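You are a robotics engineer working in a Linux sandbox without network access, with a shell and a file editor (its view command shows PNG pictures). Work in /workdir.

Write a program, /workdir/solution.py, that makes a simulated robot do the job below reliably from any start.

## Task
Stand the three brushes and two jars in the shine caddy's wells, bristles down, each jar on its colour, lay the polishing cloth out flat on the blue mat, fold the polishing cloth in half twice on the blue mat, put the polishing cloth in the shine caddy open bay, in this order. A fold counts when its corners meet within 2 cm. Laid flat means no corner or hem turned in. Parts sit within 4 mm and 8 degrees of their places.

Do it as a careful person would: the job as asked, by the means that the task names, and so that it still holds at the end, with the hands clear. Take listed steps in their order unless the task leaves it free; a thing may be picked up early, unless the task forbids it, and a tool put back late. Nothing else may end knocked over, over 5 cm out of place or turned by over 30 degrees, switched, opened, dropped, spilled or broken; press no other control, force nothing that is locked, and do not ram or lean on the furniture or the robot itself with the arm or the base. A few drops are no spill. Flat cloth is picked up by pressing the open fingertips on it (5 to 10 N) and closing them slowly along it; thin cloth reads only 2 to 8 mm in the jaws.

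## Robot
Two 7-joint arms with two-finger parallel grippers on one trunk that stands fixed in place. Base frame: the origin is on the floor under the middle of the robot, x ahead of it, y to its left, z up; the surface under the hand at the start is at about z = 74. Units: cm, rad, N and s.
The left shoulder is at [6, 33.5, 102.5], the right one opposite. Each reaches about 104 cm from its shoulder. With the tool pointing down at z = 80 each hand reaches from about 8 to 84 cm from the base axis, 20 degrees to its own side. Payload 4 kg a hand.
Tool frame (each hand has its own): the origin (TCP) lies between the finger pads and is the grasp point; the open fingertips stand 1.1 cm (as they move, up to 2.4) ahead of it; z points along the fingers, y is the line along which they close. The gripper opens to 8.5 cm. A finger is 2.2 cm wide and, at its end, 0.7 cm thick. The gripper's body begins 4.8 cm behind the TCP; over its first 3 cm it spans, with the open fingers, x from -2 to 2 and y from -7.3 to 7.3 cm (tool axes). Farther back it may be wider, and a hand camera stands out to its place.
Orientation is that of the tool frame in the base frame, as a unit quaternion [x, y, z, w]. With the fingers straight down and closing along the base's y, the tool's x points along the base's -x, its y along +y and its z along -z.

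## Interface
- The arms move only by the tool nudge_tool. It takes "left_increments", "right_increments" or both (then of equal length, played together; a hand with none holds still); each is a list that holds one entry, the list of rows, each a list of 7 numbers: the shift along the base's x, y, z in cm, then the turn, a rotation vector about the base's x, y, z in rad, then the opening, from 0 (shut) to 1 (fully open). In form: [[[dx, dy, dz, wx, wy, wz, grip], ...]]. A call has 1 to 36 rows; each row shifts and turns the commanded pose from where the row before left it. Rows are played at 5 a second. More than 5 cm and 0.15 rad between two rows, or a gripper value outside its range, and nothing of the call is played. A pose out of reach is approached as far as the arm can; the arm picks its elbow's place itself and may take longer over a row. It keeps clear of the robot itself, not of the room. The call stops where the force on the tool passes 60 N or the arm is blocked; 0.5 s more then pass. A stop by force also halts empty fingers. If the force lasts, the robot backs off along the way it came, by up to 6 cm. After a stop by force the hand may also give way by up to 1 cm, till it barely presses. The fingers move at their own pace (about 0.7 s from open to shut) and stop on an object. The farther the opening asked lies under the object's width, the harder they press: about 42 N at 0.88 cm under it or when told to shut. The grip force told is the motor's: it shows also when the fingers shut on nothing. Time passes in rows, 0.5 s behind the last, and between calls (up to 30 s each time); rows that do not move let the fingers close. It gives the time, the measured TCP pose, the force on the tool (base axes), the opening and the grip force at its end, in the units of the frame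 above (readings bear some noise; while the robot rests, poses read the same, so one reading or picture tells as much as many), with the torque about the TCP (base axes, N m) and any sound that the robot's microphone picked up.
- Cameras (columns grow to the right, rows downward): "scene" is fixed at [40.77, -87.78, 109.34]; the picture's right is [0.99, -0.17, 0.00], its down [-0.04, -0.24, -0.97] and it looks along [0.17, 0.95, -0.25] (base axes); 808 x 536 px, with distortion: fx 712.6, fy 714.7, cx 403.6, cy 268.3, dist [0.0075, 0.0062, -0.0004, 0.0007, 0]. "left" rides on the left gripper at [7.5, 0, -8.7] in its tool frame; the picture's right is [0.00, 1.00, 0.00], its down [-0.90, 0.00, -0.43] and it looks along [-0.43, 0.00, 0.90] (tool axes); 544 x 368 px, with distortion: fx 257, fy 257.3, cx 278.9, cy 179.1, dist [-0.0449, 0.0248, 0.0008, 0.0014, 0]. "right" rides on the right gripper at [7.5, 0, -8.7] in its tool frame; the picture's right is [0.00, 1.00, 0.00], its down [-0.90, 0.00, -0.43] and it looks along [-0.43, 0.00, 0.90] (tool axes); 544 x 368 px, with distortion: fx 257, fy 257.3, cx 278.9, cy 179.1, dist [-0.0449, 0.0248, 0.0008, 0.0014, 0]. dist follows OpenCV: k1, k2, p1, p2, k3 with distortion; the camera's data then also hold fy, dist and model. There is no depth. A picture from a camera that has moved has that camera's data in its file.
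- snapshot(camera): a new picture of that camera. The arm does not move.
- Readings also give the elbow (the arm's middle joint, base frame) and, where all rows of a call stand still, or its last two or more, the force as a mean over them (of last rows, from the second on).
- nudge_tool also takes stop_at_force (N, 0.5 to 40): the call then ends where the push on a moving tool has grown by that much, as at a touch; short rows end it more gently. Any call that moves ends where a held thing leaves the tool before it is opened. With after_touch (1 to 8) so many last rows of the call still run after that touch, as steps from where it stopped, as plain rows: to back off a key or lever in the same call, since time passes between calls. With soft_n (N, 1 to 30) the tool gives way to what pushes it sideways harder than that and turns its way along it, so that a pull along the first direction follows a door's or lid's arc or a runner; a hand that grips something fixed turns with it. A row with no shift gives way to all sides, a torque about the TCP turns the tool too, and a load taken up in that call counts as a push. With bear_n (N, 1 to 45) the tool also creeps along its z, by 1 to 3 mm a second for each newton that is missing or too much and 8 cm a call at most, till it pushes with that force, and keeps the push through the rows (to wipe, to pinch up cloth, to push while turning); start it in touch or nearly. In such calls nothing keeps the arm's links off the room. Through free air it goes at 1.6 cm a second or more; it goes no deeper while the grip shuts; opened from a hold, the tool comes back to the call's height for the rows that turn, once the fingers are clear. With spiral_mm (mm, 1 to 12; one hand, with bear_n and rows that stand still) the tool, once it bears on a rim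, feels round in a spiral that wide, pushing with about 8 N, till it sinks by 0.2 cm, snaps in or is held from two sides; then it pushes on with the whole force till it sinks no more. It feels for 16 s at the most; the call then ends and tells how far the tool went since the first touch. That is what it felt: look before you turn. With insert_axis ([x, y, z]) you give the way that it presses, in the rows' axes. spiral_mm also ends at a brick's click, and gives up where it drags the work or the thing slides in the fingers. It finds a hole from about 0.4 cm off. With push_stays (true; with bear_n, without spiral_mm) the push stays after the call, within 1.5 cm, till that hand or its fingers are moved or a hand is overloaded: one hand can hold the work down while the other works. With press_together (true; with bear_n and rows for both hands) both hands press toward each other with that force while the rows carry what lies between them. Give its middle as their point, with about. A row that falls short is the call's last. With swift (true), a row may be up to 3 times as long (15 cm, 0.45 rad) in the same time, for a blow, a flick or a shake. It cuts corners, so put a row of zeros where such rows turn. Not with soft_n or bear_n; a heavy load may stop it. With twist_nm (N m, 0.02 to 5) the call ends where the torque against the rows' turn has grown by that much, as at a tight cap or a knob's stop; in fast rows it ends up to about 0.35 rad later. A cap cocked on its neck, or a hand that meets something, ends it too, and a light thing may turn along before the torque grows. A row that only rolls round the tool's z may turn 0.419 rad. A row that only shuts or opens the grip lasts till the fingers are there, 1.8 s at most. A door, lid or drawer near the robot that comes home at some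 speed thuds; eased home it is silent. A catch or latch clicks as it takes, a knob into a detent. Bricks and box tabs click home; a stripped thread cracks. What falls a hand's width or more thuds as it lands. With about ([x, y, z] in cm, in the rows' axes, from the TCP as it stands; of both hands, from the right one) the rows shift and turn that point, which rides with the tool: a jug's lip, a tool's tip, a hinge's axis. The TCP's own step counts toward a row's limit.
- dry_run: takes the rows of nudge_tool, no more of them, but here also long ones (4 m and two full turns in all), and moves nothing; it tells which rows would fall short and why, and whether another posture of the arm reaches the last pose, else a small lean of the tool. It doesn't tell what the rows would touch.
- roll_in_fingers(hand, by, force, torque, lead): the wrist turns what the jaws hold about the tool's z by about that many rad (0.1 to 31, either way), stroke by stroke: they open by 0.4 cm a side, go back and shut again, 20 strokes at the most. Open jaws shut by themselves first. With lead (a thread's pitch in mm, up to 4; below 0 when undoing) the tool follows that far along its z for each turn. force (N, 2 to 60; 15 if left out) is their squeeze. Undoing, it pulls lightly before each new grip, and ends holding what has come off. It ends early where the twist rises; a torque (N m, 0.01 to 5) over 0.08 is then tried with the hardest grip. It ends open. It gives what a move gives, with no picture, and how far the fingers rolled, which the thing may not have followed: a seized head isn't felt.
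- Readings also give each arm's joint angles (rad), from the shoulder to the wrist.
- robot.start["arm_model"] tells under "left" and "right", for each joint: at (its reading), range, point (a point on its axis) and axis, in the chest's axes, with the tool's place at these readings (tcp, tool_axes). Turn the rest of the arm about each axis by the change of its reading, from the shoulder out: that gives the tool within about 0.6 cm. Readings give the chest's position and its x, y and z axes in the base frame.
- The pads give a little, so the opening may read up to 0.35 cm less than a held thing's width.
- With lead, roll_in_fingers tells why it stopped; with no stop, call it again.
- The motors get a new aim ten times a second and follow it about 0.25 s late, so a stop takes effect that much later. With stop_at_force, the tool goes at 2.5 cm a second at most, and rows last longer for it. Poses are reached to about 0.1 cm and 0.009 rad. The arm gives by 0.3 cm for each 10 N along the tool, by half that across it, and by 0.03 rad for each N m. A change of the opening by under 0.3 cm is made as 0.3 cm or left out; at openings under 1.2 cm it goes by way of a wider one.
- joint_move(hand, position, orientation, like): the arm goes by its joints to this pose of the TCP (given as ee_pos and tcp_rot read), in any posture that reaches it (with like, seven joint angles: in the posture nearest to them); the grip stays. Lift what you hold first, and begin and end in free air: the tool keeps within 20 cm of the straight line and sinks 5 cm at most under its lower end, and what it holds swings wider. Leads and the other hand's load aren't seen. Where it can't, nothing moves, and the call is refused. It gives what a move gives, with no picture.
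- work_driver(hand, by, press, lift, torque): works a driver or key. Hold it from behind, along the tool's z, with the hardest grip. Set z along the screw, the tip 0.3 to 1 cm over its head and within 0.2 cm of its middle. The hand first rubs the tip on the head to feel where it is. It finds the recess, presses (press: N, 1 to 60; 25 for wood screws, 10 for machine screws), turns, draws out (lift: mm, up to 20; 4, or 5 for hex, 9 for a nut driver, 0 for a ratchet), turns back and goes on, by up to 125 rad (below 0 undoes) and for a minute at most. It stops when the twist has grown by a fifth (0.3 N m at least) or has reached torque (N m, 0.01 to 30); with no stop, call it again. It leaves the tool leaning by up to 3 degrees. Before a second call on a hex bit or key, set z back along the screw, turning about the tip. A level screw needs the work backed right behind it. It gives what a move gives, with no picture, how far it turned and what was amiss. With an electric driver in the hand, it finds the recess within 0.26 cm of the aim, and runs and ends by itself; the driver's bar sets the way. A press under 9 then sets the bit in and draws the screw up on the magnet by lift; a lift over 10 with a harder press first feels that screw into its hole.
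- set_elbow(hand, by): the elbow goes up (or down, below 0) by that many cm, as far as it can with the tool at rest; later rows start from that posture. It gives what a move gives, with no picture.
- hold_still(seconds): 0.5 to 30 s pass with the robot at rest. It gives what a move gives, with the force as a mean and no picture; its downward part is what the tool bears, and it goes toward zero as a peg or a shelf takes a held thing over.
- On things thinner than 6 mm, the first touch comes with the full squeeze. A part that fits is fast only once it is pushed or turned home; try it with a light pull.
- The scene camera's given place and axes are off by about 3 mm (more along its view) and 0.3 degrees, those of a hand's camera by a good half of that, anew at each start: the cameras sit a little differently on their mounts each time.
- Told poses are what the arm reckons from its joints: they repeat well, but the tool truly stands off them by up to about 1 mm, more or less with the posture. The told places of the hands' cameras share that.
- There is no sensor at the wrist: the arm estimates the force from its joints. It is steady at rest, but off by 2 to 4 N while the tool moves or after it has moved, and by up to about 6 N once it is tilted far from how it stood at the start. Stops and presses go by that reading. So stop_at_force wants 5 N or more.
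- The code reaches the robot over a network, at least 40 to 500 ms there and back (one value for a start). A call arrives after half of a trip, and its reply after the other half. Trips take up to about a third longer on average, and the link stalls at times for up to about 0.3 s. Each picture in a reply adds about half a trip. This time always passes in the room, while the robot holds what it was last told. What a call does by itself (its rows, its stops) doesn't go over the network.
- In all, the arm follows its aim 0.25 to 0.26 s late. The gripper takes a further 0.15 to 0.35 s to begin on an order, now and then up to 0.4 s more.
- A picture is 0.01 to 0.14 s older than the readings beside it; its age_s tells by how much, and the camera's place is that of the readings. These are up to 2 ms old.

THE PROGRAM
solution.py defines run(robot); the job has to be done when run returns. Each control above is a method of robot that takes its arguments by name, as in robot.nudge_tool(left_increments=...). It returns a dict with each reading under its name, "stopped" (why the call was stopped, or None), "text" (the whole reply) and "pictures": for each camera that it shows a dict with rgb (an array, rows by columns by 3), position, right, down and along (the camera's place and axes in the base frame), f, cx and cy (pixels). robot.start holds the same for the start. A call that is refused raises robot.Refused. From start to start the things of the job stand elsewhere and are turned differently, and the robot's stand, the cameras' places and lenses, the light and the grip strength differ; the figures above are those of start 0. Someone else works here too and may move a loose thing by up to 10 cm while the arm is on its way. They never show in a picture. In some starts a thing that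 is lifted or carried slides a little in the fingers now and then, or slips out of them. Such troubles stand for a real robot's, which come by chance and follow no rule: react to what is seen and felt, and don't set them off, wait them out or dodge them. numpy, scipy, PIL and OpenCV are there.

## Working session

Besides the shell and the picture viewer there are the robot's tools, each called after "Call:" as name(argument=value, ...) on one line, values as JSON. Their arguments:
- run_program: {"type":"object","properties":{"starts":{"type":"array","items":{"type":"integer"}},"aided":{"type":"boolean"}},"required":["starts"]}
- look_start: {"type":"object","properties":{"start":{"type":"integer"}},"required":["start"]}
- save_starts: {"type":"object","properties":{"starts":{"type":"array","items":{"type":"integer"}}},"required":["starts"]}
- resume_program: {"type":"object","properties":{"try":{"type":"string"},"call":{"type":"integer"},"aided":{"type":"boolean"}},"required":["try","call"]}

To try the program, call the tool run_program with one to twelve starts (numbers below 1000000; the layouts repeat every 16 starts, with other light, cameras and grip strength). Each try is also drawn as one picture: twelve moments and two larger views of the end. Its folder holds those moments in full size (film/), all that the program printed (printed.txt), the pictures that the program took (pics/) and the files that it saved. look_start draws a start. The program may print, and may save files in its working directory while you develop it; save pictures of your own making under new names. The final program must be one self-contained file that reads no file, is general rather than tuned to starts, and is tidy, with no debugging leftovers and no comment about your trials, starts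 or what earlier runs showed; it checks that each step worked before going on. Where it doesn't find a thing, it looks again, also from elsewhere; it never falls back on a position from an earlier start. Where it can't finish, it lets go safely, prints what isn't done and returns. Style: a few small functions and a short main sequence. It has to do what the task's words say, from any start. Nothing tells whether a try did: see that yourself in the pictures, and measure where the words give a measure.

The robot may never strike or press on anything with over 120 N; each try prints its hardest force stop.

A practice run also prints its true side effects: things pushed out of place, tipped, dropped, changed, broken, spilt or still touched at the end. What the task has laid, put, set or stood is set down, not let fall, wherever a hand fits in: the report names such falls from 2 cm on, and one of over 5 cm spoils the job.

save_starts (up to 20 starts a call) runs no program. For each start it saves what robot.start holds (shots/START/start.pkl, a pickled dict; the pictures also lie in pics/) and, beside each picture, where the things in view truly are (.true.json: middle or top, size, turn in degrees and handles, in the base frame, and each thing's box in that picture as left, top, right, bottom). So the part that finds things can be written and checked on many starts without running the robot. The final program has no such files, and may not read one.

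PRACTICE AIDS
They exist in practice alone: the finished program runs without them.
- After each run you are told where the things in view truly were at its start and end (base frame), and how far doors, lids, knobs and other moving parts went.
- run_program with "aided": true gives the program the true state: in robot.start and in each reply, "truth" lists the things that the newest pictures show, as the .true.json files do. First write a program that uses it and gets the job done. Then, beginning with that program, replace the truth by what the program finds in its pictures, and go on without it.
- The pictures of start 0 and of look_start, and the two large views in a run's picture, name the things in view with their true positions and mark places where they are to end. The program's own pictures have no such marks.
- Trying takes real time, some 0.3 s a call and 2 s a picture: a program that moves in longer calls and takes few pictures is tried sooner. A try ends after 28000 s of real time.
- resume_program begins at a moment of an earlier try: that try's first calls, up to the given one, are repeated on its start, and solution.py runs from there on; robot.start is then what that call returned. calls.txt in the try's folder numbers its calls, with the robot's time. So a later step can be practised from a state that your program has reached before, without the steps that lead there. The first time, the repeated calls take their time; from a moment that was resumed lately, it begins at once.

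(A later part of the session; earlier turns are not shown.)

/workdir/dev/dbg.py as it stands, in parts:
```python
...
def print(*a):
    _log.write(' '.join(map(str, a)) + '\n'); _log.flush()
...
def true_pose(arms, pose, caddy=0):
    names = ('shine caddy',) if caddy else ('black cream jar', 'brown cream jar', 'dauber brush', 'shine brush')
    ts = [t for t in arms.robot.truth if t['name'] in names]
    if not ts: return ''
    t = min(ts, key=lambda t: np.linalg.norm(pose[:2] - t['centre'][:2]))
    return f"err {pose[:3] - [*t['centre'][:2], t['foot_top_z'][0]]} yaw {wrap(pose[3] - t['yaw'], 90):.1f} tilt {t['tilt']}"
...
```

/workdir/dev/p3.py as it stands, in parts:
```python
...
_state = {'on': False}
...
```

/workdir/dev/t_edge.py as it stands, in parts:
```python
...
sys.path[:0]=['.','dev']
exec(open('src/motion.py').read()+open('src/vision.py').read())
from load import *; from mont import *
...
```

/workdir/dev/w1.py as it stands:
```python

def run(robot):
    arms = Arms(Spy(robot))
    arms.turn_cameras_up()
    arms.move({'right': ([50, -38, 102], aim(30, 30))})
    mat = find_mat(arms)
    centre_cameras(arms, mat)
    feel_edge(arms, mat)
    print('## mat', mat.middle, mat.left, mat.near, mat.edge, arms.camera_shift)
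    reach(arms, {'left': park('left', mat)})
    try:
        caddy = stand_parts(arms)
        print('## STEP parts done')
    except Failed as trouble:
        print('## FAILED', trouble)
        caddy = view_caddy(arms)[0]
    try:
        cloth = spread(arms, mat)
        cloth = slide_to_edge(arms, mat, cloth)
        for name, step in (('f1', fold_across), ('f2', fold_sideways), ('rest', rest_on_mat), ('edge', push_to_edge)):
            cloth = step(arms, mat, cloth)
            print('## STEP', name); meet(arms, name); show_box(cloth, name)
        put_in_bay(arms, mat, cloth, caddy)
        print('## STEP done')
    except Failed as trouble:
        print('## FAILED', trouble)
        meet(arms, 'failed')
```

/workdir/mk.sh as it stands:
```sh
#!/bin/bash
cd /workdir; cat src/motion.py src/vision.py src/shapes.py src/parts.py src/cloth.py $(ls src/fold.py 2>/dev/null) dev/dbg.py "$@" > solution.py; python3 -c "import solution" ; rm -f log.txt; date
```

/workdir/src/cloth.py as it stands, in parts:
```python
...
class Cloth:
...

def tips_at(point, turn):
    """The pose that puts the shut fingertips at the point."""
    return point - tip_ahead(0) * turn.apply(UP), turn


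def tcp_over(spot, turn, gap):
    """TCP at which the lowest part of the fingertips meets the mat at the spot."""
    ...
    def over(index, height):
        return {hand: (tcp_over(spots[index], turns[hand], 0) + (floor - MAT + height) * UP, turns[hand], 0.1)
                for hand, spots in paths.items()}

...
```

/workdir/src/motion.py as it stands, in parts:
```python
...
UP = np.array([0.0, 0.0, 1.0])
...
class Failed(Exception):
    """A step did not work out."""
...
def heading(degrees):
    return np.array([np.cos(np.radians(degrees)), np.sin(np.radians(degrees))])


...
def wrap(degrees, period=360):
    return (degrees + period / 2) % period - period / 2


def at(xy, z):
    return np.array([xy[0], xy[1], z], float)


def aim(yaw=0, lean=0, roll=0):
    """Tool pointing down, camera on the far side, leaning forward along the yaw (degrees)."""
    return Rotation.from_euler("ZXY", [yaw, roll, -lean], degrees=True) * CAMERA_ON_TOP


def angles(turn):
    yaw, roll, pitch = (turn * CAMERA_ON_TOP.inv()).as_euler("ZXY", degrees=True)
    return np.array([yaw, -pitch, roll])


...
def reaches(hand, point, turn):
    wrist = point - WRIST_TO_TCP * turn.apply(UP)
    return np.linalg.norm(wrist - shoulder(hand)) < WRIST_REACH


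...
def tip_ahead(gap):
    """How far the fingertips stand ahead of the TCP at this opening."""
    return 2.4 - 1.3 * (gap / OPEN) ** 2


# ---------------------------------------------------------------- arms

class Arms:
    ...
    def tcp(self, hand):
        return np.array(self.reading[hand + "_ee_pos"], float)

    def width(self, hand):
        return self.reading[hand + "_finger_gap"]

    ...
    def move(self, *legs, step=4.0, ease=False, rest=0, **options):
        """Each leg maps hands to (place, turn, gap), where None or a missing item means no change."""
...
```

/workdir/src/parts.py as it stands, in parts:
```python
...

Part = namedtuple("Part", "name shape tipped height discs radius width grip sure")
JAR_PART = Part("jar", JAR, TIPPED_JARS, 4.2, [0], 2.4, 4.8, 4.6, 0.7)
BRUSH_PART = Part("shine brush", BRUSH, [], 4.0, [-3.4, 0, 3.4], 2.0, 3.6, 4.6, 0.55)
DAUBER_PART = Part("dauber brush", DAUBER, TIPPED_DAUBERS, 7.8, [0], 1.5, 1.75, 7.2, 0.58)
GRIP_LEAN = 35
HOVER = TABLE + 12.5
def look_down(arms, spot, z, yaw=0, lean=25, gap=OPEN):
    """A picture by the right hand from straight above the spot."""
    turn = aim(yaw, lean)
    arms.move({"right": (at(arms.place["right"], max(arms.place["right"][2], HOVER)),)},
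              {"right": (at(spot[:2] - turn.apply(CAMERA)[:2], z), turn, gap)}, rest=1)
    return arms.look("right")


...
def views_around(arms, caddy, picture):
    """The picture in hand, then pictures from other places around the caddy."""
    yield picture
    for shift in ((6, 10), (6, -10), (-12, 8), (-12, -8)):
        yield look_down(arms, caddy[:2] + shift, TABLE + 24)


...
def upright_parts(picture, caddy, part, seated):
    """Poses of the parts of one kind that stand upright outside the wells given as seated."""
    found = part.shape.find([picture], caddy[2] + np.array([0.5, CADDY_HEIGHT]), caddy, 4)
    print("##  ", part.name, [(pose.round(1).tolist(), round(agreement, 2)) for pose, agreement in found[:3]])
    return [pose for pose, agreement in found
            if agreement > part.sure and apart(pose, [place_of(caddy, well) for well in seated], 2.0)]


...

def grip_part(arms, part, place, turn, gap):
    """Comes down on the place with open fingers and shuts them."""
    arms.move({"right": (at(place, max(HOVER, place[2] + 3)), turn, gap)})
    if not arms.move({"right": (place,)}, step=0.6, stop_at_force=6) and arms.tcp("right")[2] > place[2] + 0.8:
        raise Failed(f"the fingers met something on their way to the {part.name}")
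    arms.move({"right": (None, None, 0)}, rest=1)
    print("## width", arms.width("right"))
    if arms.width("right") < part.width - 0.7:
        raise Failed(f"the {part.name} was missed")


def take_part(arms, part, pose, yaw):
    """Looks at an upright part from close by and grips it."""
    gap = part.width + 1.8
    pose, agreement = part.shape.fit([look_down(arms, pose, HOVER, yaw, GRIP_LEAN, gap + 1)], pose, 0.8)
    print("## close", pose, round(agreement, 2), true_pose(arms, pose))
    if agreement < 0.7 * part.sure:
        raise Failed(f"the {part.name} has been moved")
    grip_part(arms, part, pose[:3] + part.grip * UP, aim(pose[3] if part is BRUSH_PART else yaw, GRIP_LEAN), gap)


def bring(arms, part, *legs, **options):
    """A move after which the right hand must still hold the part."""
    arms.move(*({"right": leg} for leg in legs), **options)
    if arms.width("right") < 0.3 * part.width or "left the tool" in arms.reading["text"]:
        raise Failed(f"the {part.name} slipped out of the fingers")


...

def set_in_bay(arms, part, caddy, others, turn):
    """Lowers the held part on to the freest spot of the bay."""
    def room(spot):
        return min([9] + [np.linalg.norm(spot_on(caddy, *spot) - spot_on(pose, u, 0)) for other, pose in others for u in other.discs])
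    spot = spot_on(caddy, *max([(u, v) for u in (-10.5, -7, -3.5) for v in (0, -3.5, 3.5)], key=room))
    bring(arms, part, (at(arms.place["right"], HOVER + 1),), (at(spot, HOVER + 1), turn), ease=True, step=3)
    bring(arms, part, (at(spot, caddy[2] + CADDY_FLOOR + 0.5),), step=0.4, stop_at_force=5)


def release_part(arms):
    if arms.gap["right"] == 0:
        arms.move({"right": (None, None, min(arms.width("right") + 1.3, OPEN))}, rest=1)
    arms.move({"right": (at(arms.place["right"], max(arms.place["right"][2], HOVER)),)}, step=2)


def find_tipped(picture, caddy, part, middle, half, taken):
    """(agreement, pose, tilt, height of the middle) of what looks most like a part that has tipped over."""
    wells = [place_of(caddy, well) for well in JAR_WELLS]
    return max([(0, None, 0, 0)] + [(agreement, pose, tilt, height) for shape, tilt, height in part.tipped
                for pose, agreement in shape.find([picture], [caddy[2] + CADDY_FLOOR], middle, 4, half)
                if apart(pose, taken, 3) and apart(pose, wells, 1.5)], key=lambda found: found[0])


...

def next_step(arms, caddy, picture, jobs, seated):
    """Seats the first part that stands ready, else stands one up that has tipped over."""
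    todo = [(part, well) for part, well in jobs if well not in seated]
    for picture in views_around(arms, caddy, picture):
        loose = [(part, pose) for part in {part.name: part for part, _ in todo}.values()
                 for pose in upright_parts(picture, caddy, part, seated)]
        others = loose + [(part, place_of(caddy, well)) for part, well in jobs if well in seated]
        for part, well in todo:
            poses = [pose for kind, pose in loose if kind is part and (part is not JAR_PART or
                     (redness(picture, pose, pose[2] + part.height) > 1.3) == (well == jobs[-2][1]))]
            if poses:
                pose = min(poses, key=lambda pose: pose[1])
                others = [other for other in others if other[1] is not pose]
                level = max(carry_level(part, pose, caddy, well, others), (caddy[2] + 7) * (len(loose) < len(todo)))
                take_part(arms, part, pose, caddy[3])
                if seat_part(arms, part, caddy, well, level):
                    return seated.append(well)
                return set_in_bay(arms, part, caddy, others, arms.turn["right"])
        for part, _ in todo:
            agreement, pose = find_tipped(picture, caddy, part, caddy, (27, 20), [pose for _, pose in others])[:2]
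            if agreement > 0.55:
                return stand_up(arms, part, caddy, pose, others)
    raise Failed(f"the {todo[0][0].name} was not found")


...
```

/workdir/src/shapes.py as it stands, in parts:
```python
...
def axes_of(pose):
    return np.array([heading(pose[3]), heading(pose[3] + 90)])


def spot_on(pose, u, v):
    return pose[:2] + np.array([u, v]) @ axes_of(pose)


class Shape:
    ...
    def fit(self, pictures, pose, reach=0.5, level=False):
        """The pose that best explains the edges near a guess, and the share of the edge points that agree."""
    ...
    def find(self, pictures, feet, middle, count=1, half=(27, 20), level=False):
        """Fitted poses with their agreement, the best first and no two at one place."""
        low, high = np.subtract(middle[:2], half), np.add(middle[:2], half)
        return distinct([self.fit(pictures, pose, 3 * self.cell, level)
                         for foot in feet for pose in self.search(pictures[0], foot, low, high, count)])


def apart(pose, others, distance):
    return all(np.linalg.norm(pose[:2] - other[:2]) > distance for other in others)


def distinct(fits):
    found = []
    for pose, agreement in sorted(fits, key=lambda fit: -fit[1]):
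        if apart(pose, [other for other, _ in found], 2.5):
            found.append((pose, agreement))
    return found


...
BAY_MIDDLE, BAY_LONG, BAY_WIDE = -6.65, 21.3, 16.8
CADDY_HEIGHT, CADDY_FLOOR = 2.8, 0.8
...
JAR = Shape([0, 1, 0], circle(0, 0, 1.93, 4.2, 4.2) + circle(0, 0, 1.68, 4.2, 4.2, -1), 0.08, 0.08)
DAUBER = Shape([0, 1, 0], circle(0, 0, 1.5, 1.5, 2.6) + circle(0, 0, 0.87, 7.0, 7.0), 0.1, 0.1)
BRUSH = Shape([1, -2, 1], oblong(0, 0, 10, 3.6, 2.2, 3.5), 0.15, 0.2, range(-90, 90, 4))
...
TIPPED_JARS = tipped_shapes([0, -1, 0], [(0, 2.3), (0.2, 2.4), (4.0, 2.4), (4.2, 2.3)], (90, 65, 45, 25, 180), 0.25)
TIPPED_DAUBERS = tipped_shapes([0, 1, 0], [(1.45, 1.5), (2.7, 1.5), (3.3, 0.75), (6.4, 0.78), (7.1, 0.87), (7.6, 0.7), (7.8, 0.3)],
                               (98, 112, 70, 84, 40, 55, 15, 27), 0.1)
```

View /workdir/v/a.png

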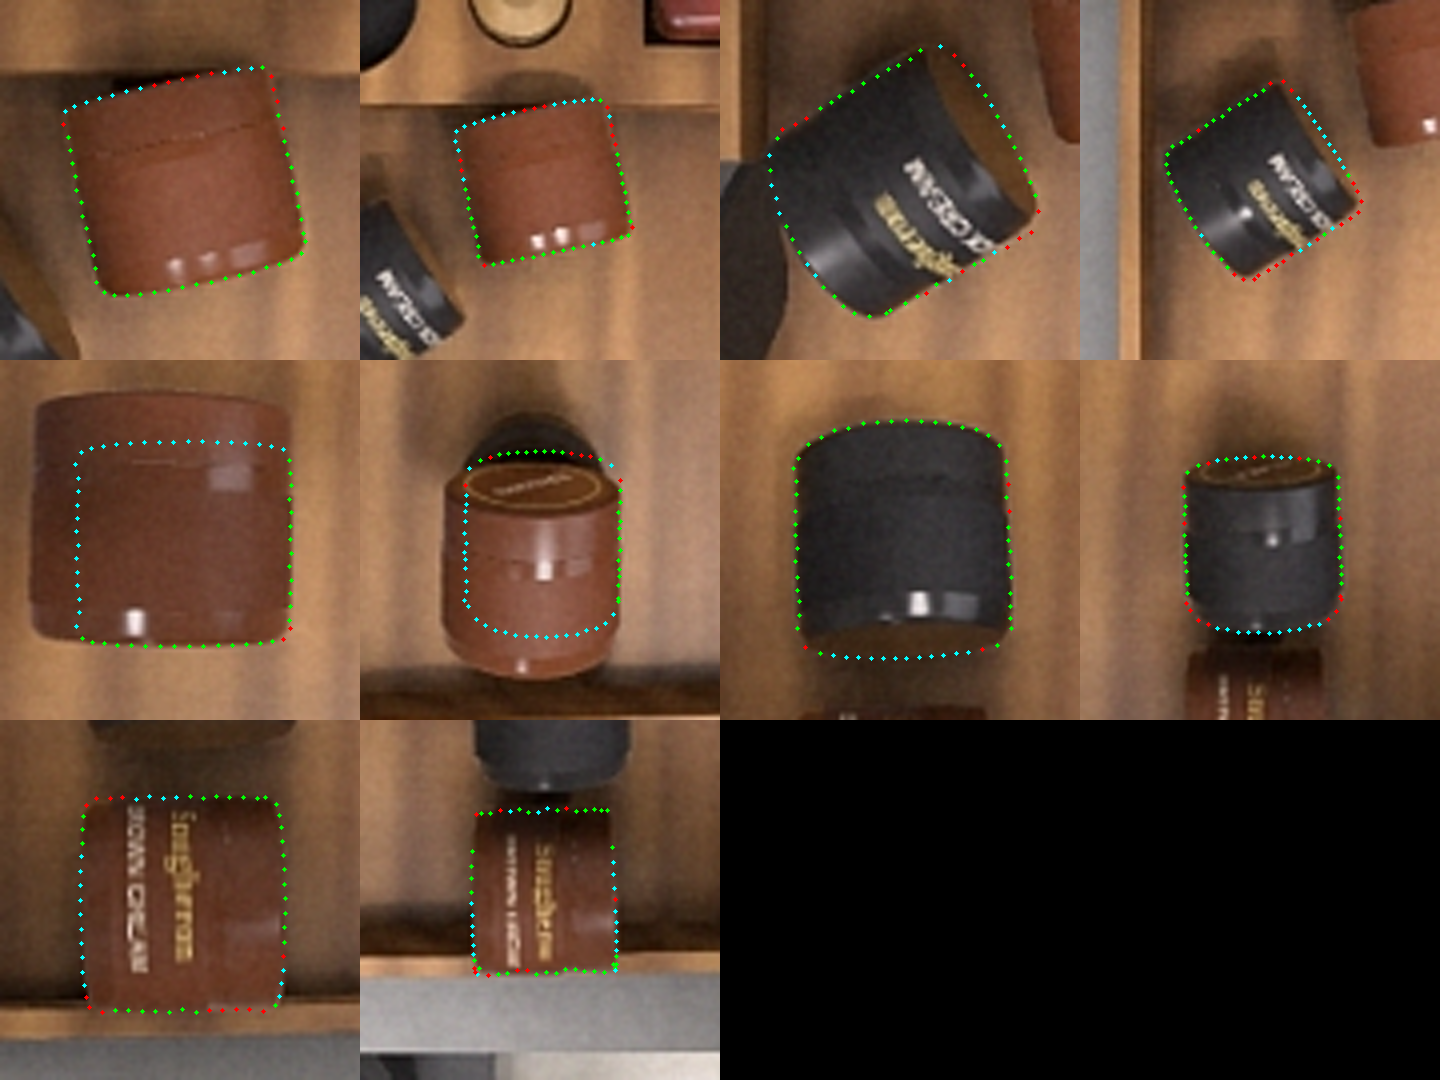

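```bash
cd /workdir; python3 - <<'E'
s=open('src/parts.py').read()
s=s.replace('''Part = namedtuple("Part", "name shape tipped height discs radius width grip sure")
JAR_PART = Part("jar", JAR, TIPPED_JARS, 4.2, [0], 2.4, 4.8, 4.6, 0.7)
BRUSH_PART = Part("shine brush", BRUSH, [], 4.0, [-3.4, 0, 3.4], 2.0, 3.6, 4.6, 0.55)
DAUBER_PART = Part("dauber brush", DAUBER, TIPPED_DAUBERS, 7.8, [0], 1.5, 1.75, 7.2, 0.58)''','''Part = namedtuple("Part", "name shape tipped height discs radius width grip sure")
JAR_PART = Part("jar", JAR, TIPPED_JARS, 4.2, [0], 2.4, 4.8, 4.6, 0.7)
BRUSH_PART = Part("shine brush", BRUSH, [], 4.0, [-3.4, 0, 3.4], 2.0, 3.6, 4.6, 0.55)
DAUBER_PART = Part("dauber brush", DAUBER, TIPPED_DAUBERS, 7.8, [0], 1.5, 1.75, 6.5, 0.58)''')
i=s.index('def grip_part'); j=s.index('def take_part')
s=s[:i]+'''def grip_part(arms, part, place, turn, gap, slack=0.8):
    """Comes down on the place with open fingers and shuts them."""
    arms.move({"right": (at(place, max(HOVER, place[2] + 3)), turn, gap)})
    if not arms.move({"right": (place,)}, step=0.6, stop_at_force=6):
        print("## short", arms.tcp("right") - place)
        if np.linalg.norm(arms.tcp("right") - place) > slack:
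            raise Failed(f"the fingers met something on their way to the {part.name}")
        arms.move({"right": (arms.place["right"] + 0.15 * UP,)})
    arms.move({"right": (None, None, 0)}, rest=1)
    print("## width", arms.width("right"))
    if not part.width - 0.7 < arms.width("right") < 2 * part.radius + 0.4:
        raise Failed(f"the {part.name} was missed")


'''+s[j:]
i=s.index('def set_in_bay'); j=s.index('def release_part')
s=s[:i]+'''def footprints(others):
    return [spot_on(pose, u, 0) for part, pose in others for u in part.discs]


def set_in_bay(arms, part, caddy, others, *turns):
    """Goes through the turns on its way to the freest spot of the bay, and lowers the held part there."""
    spots = [spot_on(caddy, u, v) for u in (-7, -3.5, -10.5, 0) for v in (0, -3.5, 3.5) if u > -9 or part is not JAR_PART]
    spot = max(spots, key=lambda spot: min([8] + [np.linalg.norm(spot - other) for other in footprints(others)]))
    if part is BRUSH_PART:
        spot = spot_on(caddy, BAY_MIDDLE, 0) + (spot - spot_on(caddy, BAY_MIDDLE, 0)) * [0.6, 1]
    bring(arms, part, (at(arms.place["right"], HOVER + 1),), ease=True, step=2)
    bring(arms, part, *[tips_at(at(spot, HOVER), turn) for turn in turns], ease=True, step=3)
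    bring(arms, part, (at(arms.place["right"], caddy[2] + CADDY_FLOOR + 0.5),), step=0.4, stop_at_force=5)
    print("## set", arms.tcp("right"), angles(arms.turn["right"]))


'''+s[j:]
i=s.index('def find_tipped'); j=s.index('def next_step')
s=s[:i]+'''def tipped_spots(picture, caddy, part, others):
    """Where the picture shows something like a part that has tipped over."""
    feet = caddy[2] + np.array([CADDY_FLOOR, CADDY_HEIGHT])
    found = distinct([fit for shape, _, _ in part.tipped[::2] for fit in shape.find([picture], feet, caddy, 5, level=True)])
    return [pose for pose, agreement in found if agreement > 0.25 and apart(pose, footprints(others), 2.6)][:5]


def locate_tipped(arms, caddy, part, near):
    """(score, pose, tilt, height of the middle) of the tipped part that best explains two pictures from above a spot."""
    def score(pose, agreement):
        inside = np.all(np.abs((pose[:2] - caddy[:2]) @ axes_of(caddy).T) < [18, 9])
        rise = pose[2] - caddy[2] - CADDY_FLOOR * inside
        return agreement - 0.3 * max(0, -0.3 - rise, rise - 4.5) - 0.15 * (not inside) - apart(pose, [near], 3)

    pictures = [look_down(arms, near[:2] + [0, aside], HOVER + 3) for aside in (-5, 5)]
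    return max(((score(pose, agreement), pose, tilt, height) for shape, tilt, height in part.tipped
                for pose, agreement in shape.find(pictures, caddy[2] + np.array([0.8, 2.4]), near, 2, (7, 7))), key=lambda fit: fit[0])


def clear_of_walls(spot, caddy, yaw, gap):
    """The nearest spot at which open fingers fit between the walls of the bay."""
    own = (spot - spot_on(caddy, BAY_MIDDLE, 0)) @ axes_of(caddy).T
    half = np.array([BAY_LONG, BAY_WIDE]) / 2
    room = half - np.array([1.3, gap / 2 + 0.9]) @ np.abs(axes_of([0, 0, 0, yaw - caddy[3]]))
    return spot + (np.clip(own, -room, room) - own) @ axes_of(caddy) * np.all(np.abs(own) < half)


def stand_up(arms, part, caddy, others, pose, tilt, height):
    """Grips a tipped part across its axis, turns it upright as far as the arm allows and sets it in the bay."""
    jar = part is JAR_PART
    yaw = wrap(pose[3], 180) if jar and tilt >= 90 else np.clip(wrap(pose[3] - 35) + 35, -120, 190)
    by, most, gap = min(tilt, 68 if jar else 92), 58 if jar else 78, part.width + 1.7
    lean = max(20 - by / 2, -15)
    along = np.random.uniform(-0.3, 0.3) + (0 if jar else 1.8)
    tips = at(pose, pose[2] + height) + along * at(np.sin(np.radians(tilt)) * heading(pose[3]), np.cos(np.radians(tilt)))
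    if tips[2] < caddy[2] + CADDY_HEIGHT + 1:
        tips[:2] = clear_of_walls(tips[:2], caddy, yaw, gap)
    for forward in range(0, 45, 3):
        turn = Rotation.from_euler("y", -forward, degrees=True) * aim(yaw, lean)
        place = tips_at(tips + 1.4 * turn.apply(UP), turn)[0]
        if reaches("right", place, turn):
            break
    lean += forward * np.cos(np.radians(yaw))
    print("## stand up", part.name, pose, tilt, "yaw", yaw, "lean", lean, forward, true_pose(arms, pose))
    arms.move({"right": (at(spot_on(caddy, BAY_MIDDLE, 0), HOVER + 1), aim(yaw / 2, 10))})
    try:
        grip_part(arms, part, place, turn, gap, 1.6)
        set_in_bay(arms, part, caddy, others, aim(yaw / 2, max(lean, -5)), aim(0, min(lean + by, most)))
    finally:
        release_part(arms)
        arms.move({"right": (at(spot_on(caddy, BAY_MIDDLE, 0), HOVER + 3), aim(yaw / 2 * (angles(arms.turn["right"])[0] * yaw < 0), 20))})


'''+s[j:]
i=s.index('        for part, _ in todo:\n            agreement, pose = find_tipped'); j=s.index('    raise Failed(f"the {todo[0][0].name} was not found")')
s=s[:i]+'''        fits = [(*locate_tipped(arms, caddy, part, spot), part) for part in kinds for spot in tipped_spots(picture, caddy, part, others)]
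        print("## fits", [(round(fit[0], 2), fit[1].round(1).tolist(), fit[2]) for fit in fits])
        fits = sorted((fit for fit in fits if fit[0] > fit[-1].sure_tipped and apart(fit[1], footprints(others), 2.6)), key=lambda fit: -fit[0])
        if fits:
            others += [(fit[-1], fit[1]) for fit in fits if apart(fit[1], [fits[0][1]], 3)]
            return stand_up(arms, fits[0][-1], caddy, others, *fits[0][1:4])
'''+s[j:]
s=s.replace('''    for picture in views_around(arms, caddy, picture):
        loose = [(part, pose) for part in {part.name: part for part, _ in todo}.values()
                 for pose in upright_parts(picture, caddy, part, seated)]''','''    kinds = {part.name: part for part, _ in todo}.values()
    for picture in views_around(arms, caddy, picture):
        loose = [(part, pose) for part in kinds for pose in upright_parts(picture, caddy, part, seated)]''')
s=s.replace('width grip sure")','width grip sure sure_tipped")').replace('4.6, 0.7)','4.6, 0.7, 0.45)').replace('4.6, 0.55)','4.6, 0.55, 1)').replace('6.5, 0.58)','6.5, 0.58, 0.58)')
open('src/parts.py','w').write(s)
s=open('src/cloth.py').read()
t='''def tips_at(point, turn):
    """The pose that puts the shut fingertips at the point."""
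    return point - tip_ahead(0) * turn.apply(UP), turn


'''
s=s.replace(t,''); open('src/cloth.py','w').write(s)
s=open('src/motion.py').read()
s=s.replace('''# ---------------------------------------------------------------- arms\n''',t+'''# ---------------------------------------------------------------- arms\n''')
open('src/motion.py','w').write(s)
E
grep -n "dropped" dev/*.py | head -5; sed -n '/^def next_step/,/^def stand_parts/p' src/parts.py
```

```text
dev/p3.py:10:        raise Failed('dropped')
def next_step(arms, caddy, picture, jobs, seated):
    """Seats the first part that stands ready, else stands one up that has tipped over."""
    todo = [(part, well) for part, well in jobs if well not in seated]
    kinds = {part.name: part for part, _ in todo}.values()
    for picture in views_around(arms, caddy, picture):
        loose = [(part, pose) for part in kinds for pose in upright_parts(picture, caddy, part, seated)]
        others = loose + [(part, place_of(caddy, well)) for part, well in jobs if well in seated]
        for part, well in todo:
            poses = [pose for kind, pose in loose if kind is part and (part is not JAR_PART or
                     (redness(picture, pose, pose[2] + part.height) > 1.3) == (well == jobs[-2][1]))]
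            if poses:
                pose = min(poses, key=lambda pose: pose[1])
                others = [other for other in others if other[1] is not pose]
                level = max(carry_level(part, pose, caddy, well, others), (caddy[2] + 7) * (len(loose) < len(todo)))
                take_part(arms, part, pose, caddy[3])
                if seat_part(arms, part, caddy, well, level):
                    return seated.append(well)
                return set_in_bay(arms, part, caddy, others, arms.turn["right"])
        fits = [(*locate_tipped(arms, caddy, part, spot), part) for part in kinds for spot in tipped_spots(picture, caddy, part, others)]
        print("## fits", [(round(fit[0], 2), fit[1].round(1).tolist(), fit[2]) for fit in fits])
        fits = sorted((fit for fit in fits if fit[0] > fit[-1].sure_tipped and apart(fit[1], footprints(others), 2.6)), key=lambda fit: -fit[0])
        if fits:
            others += [(fit[-1], fit[1]) for fit in fits if apart(fit[1], [fits[0][1]], 3)]
            return stand_up(arms, fits[0][-1], caddy, others, *fits[0][1:4])
    raise Failed(f"the {todo[0][0].name} was not found")


def stand_parts(arms):
```

```bash
cd /workdir; python3 - <<'E'
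s=open('src/parts.py').read()
i=s.index('    spots = [spot_on(caddy, u, v) for u in (-7'); j=s.index('    bring(arms, part, (at(arms.place["right"], HOVER + 1),), ease=True, step=2)')
s=s[:i]+'''    def room(spot):
        return min([8] + [np.linalg.norm(own - other) for own in footprints([(part, [*spot, 0, caddy[3]])]) for other in footprints(others)])

    spot = max((spot_on(caddy, u, v) for u in (-7, -3.5, -10, 0) for v in (0, -3.5, 3.5) if u + part.discs[-1] < 1), key=room)
'''+s[j:]
s=s.replace('np.clip(wrap(pose[3] - 35) + 35, -120, 190)','np.clip(wrap(pose[3] - 20) + 20, -135, 175)')
s=s.replace('if reaches("right", place, turn):','if reaches("right", at(place, HOVER), turn):')
i=s.index('    arms.move({"right": (at(spot_on(caddy, BAY_MIDDLE, 0), HOVER + 1), aim(yaw / 2, 10))})'); j=s.index('def next_step')
s=s[:i]+'''    grip_part(arms, part, place, turn, gap, 1.6)
    set_in_bay(arms, part, caddy, others, aim(0, max(lean, -5)), aim(0, min(lean + by, most)))


'''+s[j:]
open('src/parts.py','w').write(s)
E
cat dev/p3.py; python3 -c "
import numpy as np
print([1.,2,3,4][:2]+np.array([1,2]))"
```

```text
_play = Arms.play
_state = {'on': False}
def play(self, rows, **options):
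    own = rows.get('right', [])
    if _state['on'] and self.gap['right'] == 0 and own and not options and np.abs(np.array(own)[:, :2]).sum() > 3 and _rng.random() < 0.35:
        k = _rng.integers(0, len(own) - 1); w = self.width('right')
        rows = {'right': [[*r[:6], r[6] if i < k else (w + 1.5) / OPEN] for i, r in enumerate(own[:k + 4])]}
        _play(self, rows); self.robot.hold_still(seconds=1); self.look('right')
        print('## drop', round(w, 1), [(t['name'][:5], t['tilt'], t['centre']) for t in self.robot.truth if t['name'] in ('black cream jar', 'brown cream jar', 'dauber brush', 'shine brush') and t['tilt'] > 3])
        raise Failed('dropped')
    return _play(self, rows, **options)
Arms.play = play
_seat = seat_part
def seat_part(*a):
    _state['on'] = True
    try: return _seat(*a)
    finally: _state['on'] = False
def run(robot):
    global _rng
    _rng = np.random.default_rng(int(robot.start['left_ee_pos'][1] * 1000) % 9999 + 1)
    arms = Arms(Spy(robot))
    arms.turn_cameras_up()
    arms.move({'left': ([50, 38, 102], aim(-30, 30))})
    try:
        stand_parts(arms)
    except Failed as trouble:
        print('## FAILED', trouble)
    arms.look('scene')
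[2. 4.]
```

```bash
cd /workdir; python3 - <<'E'
s=open('dev/p3.py').read()
s=s[:s.index('def run(robot)')]
s=s.replace("_state = {'on': False}","_state = {'on': False, 'left': 1}\n_rng = np.random.default_rng()").replace("_rng.random() < 0.35:","_state['left'] and _rng.random() < 0.25:\n        _state['left'] -= 1")
open('dev/drop.py','w').write('\n'+s)
E
./mk.sh dev/drop.py dev/w1.py; python3 -m pyflakes solution.py 2>/dev/null | head
```

```text
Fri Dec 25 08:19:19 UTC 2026
```

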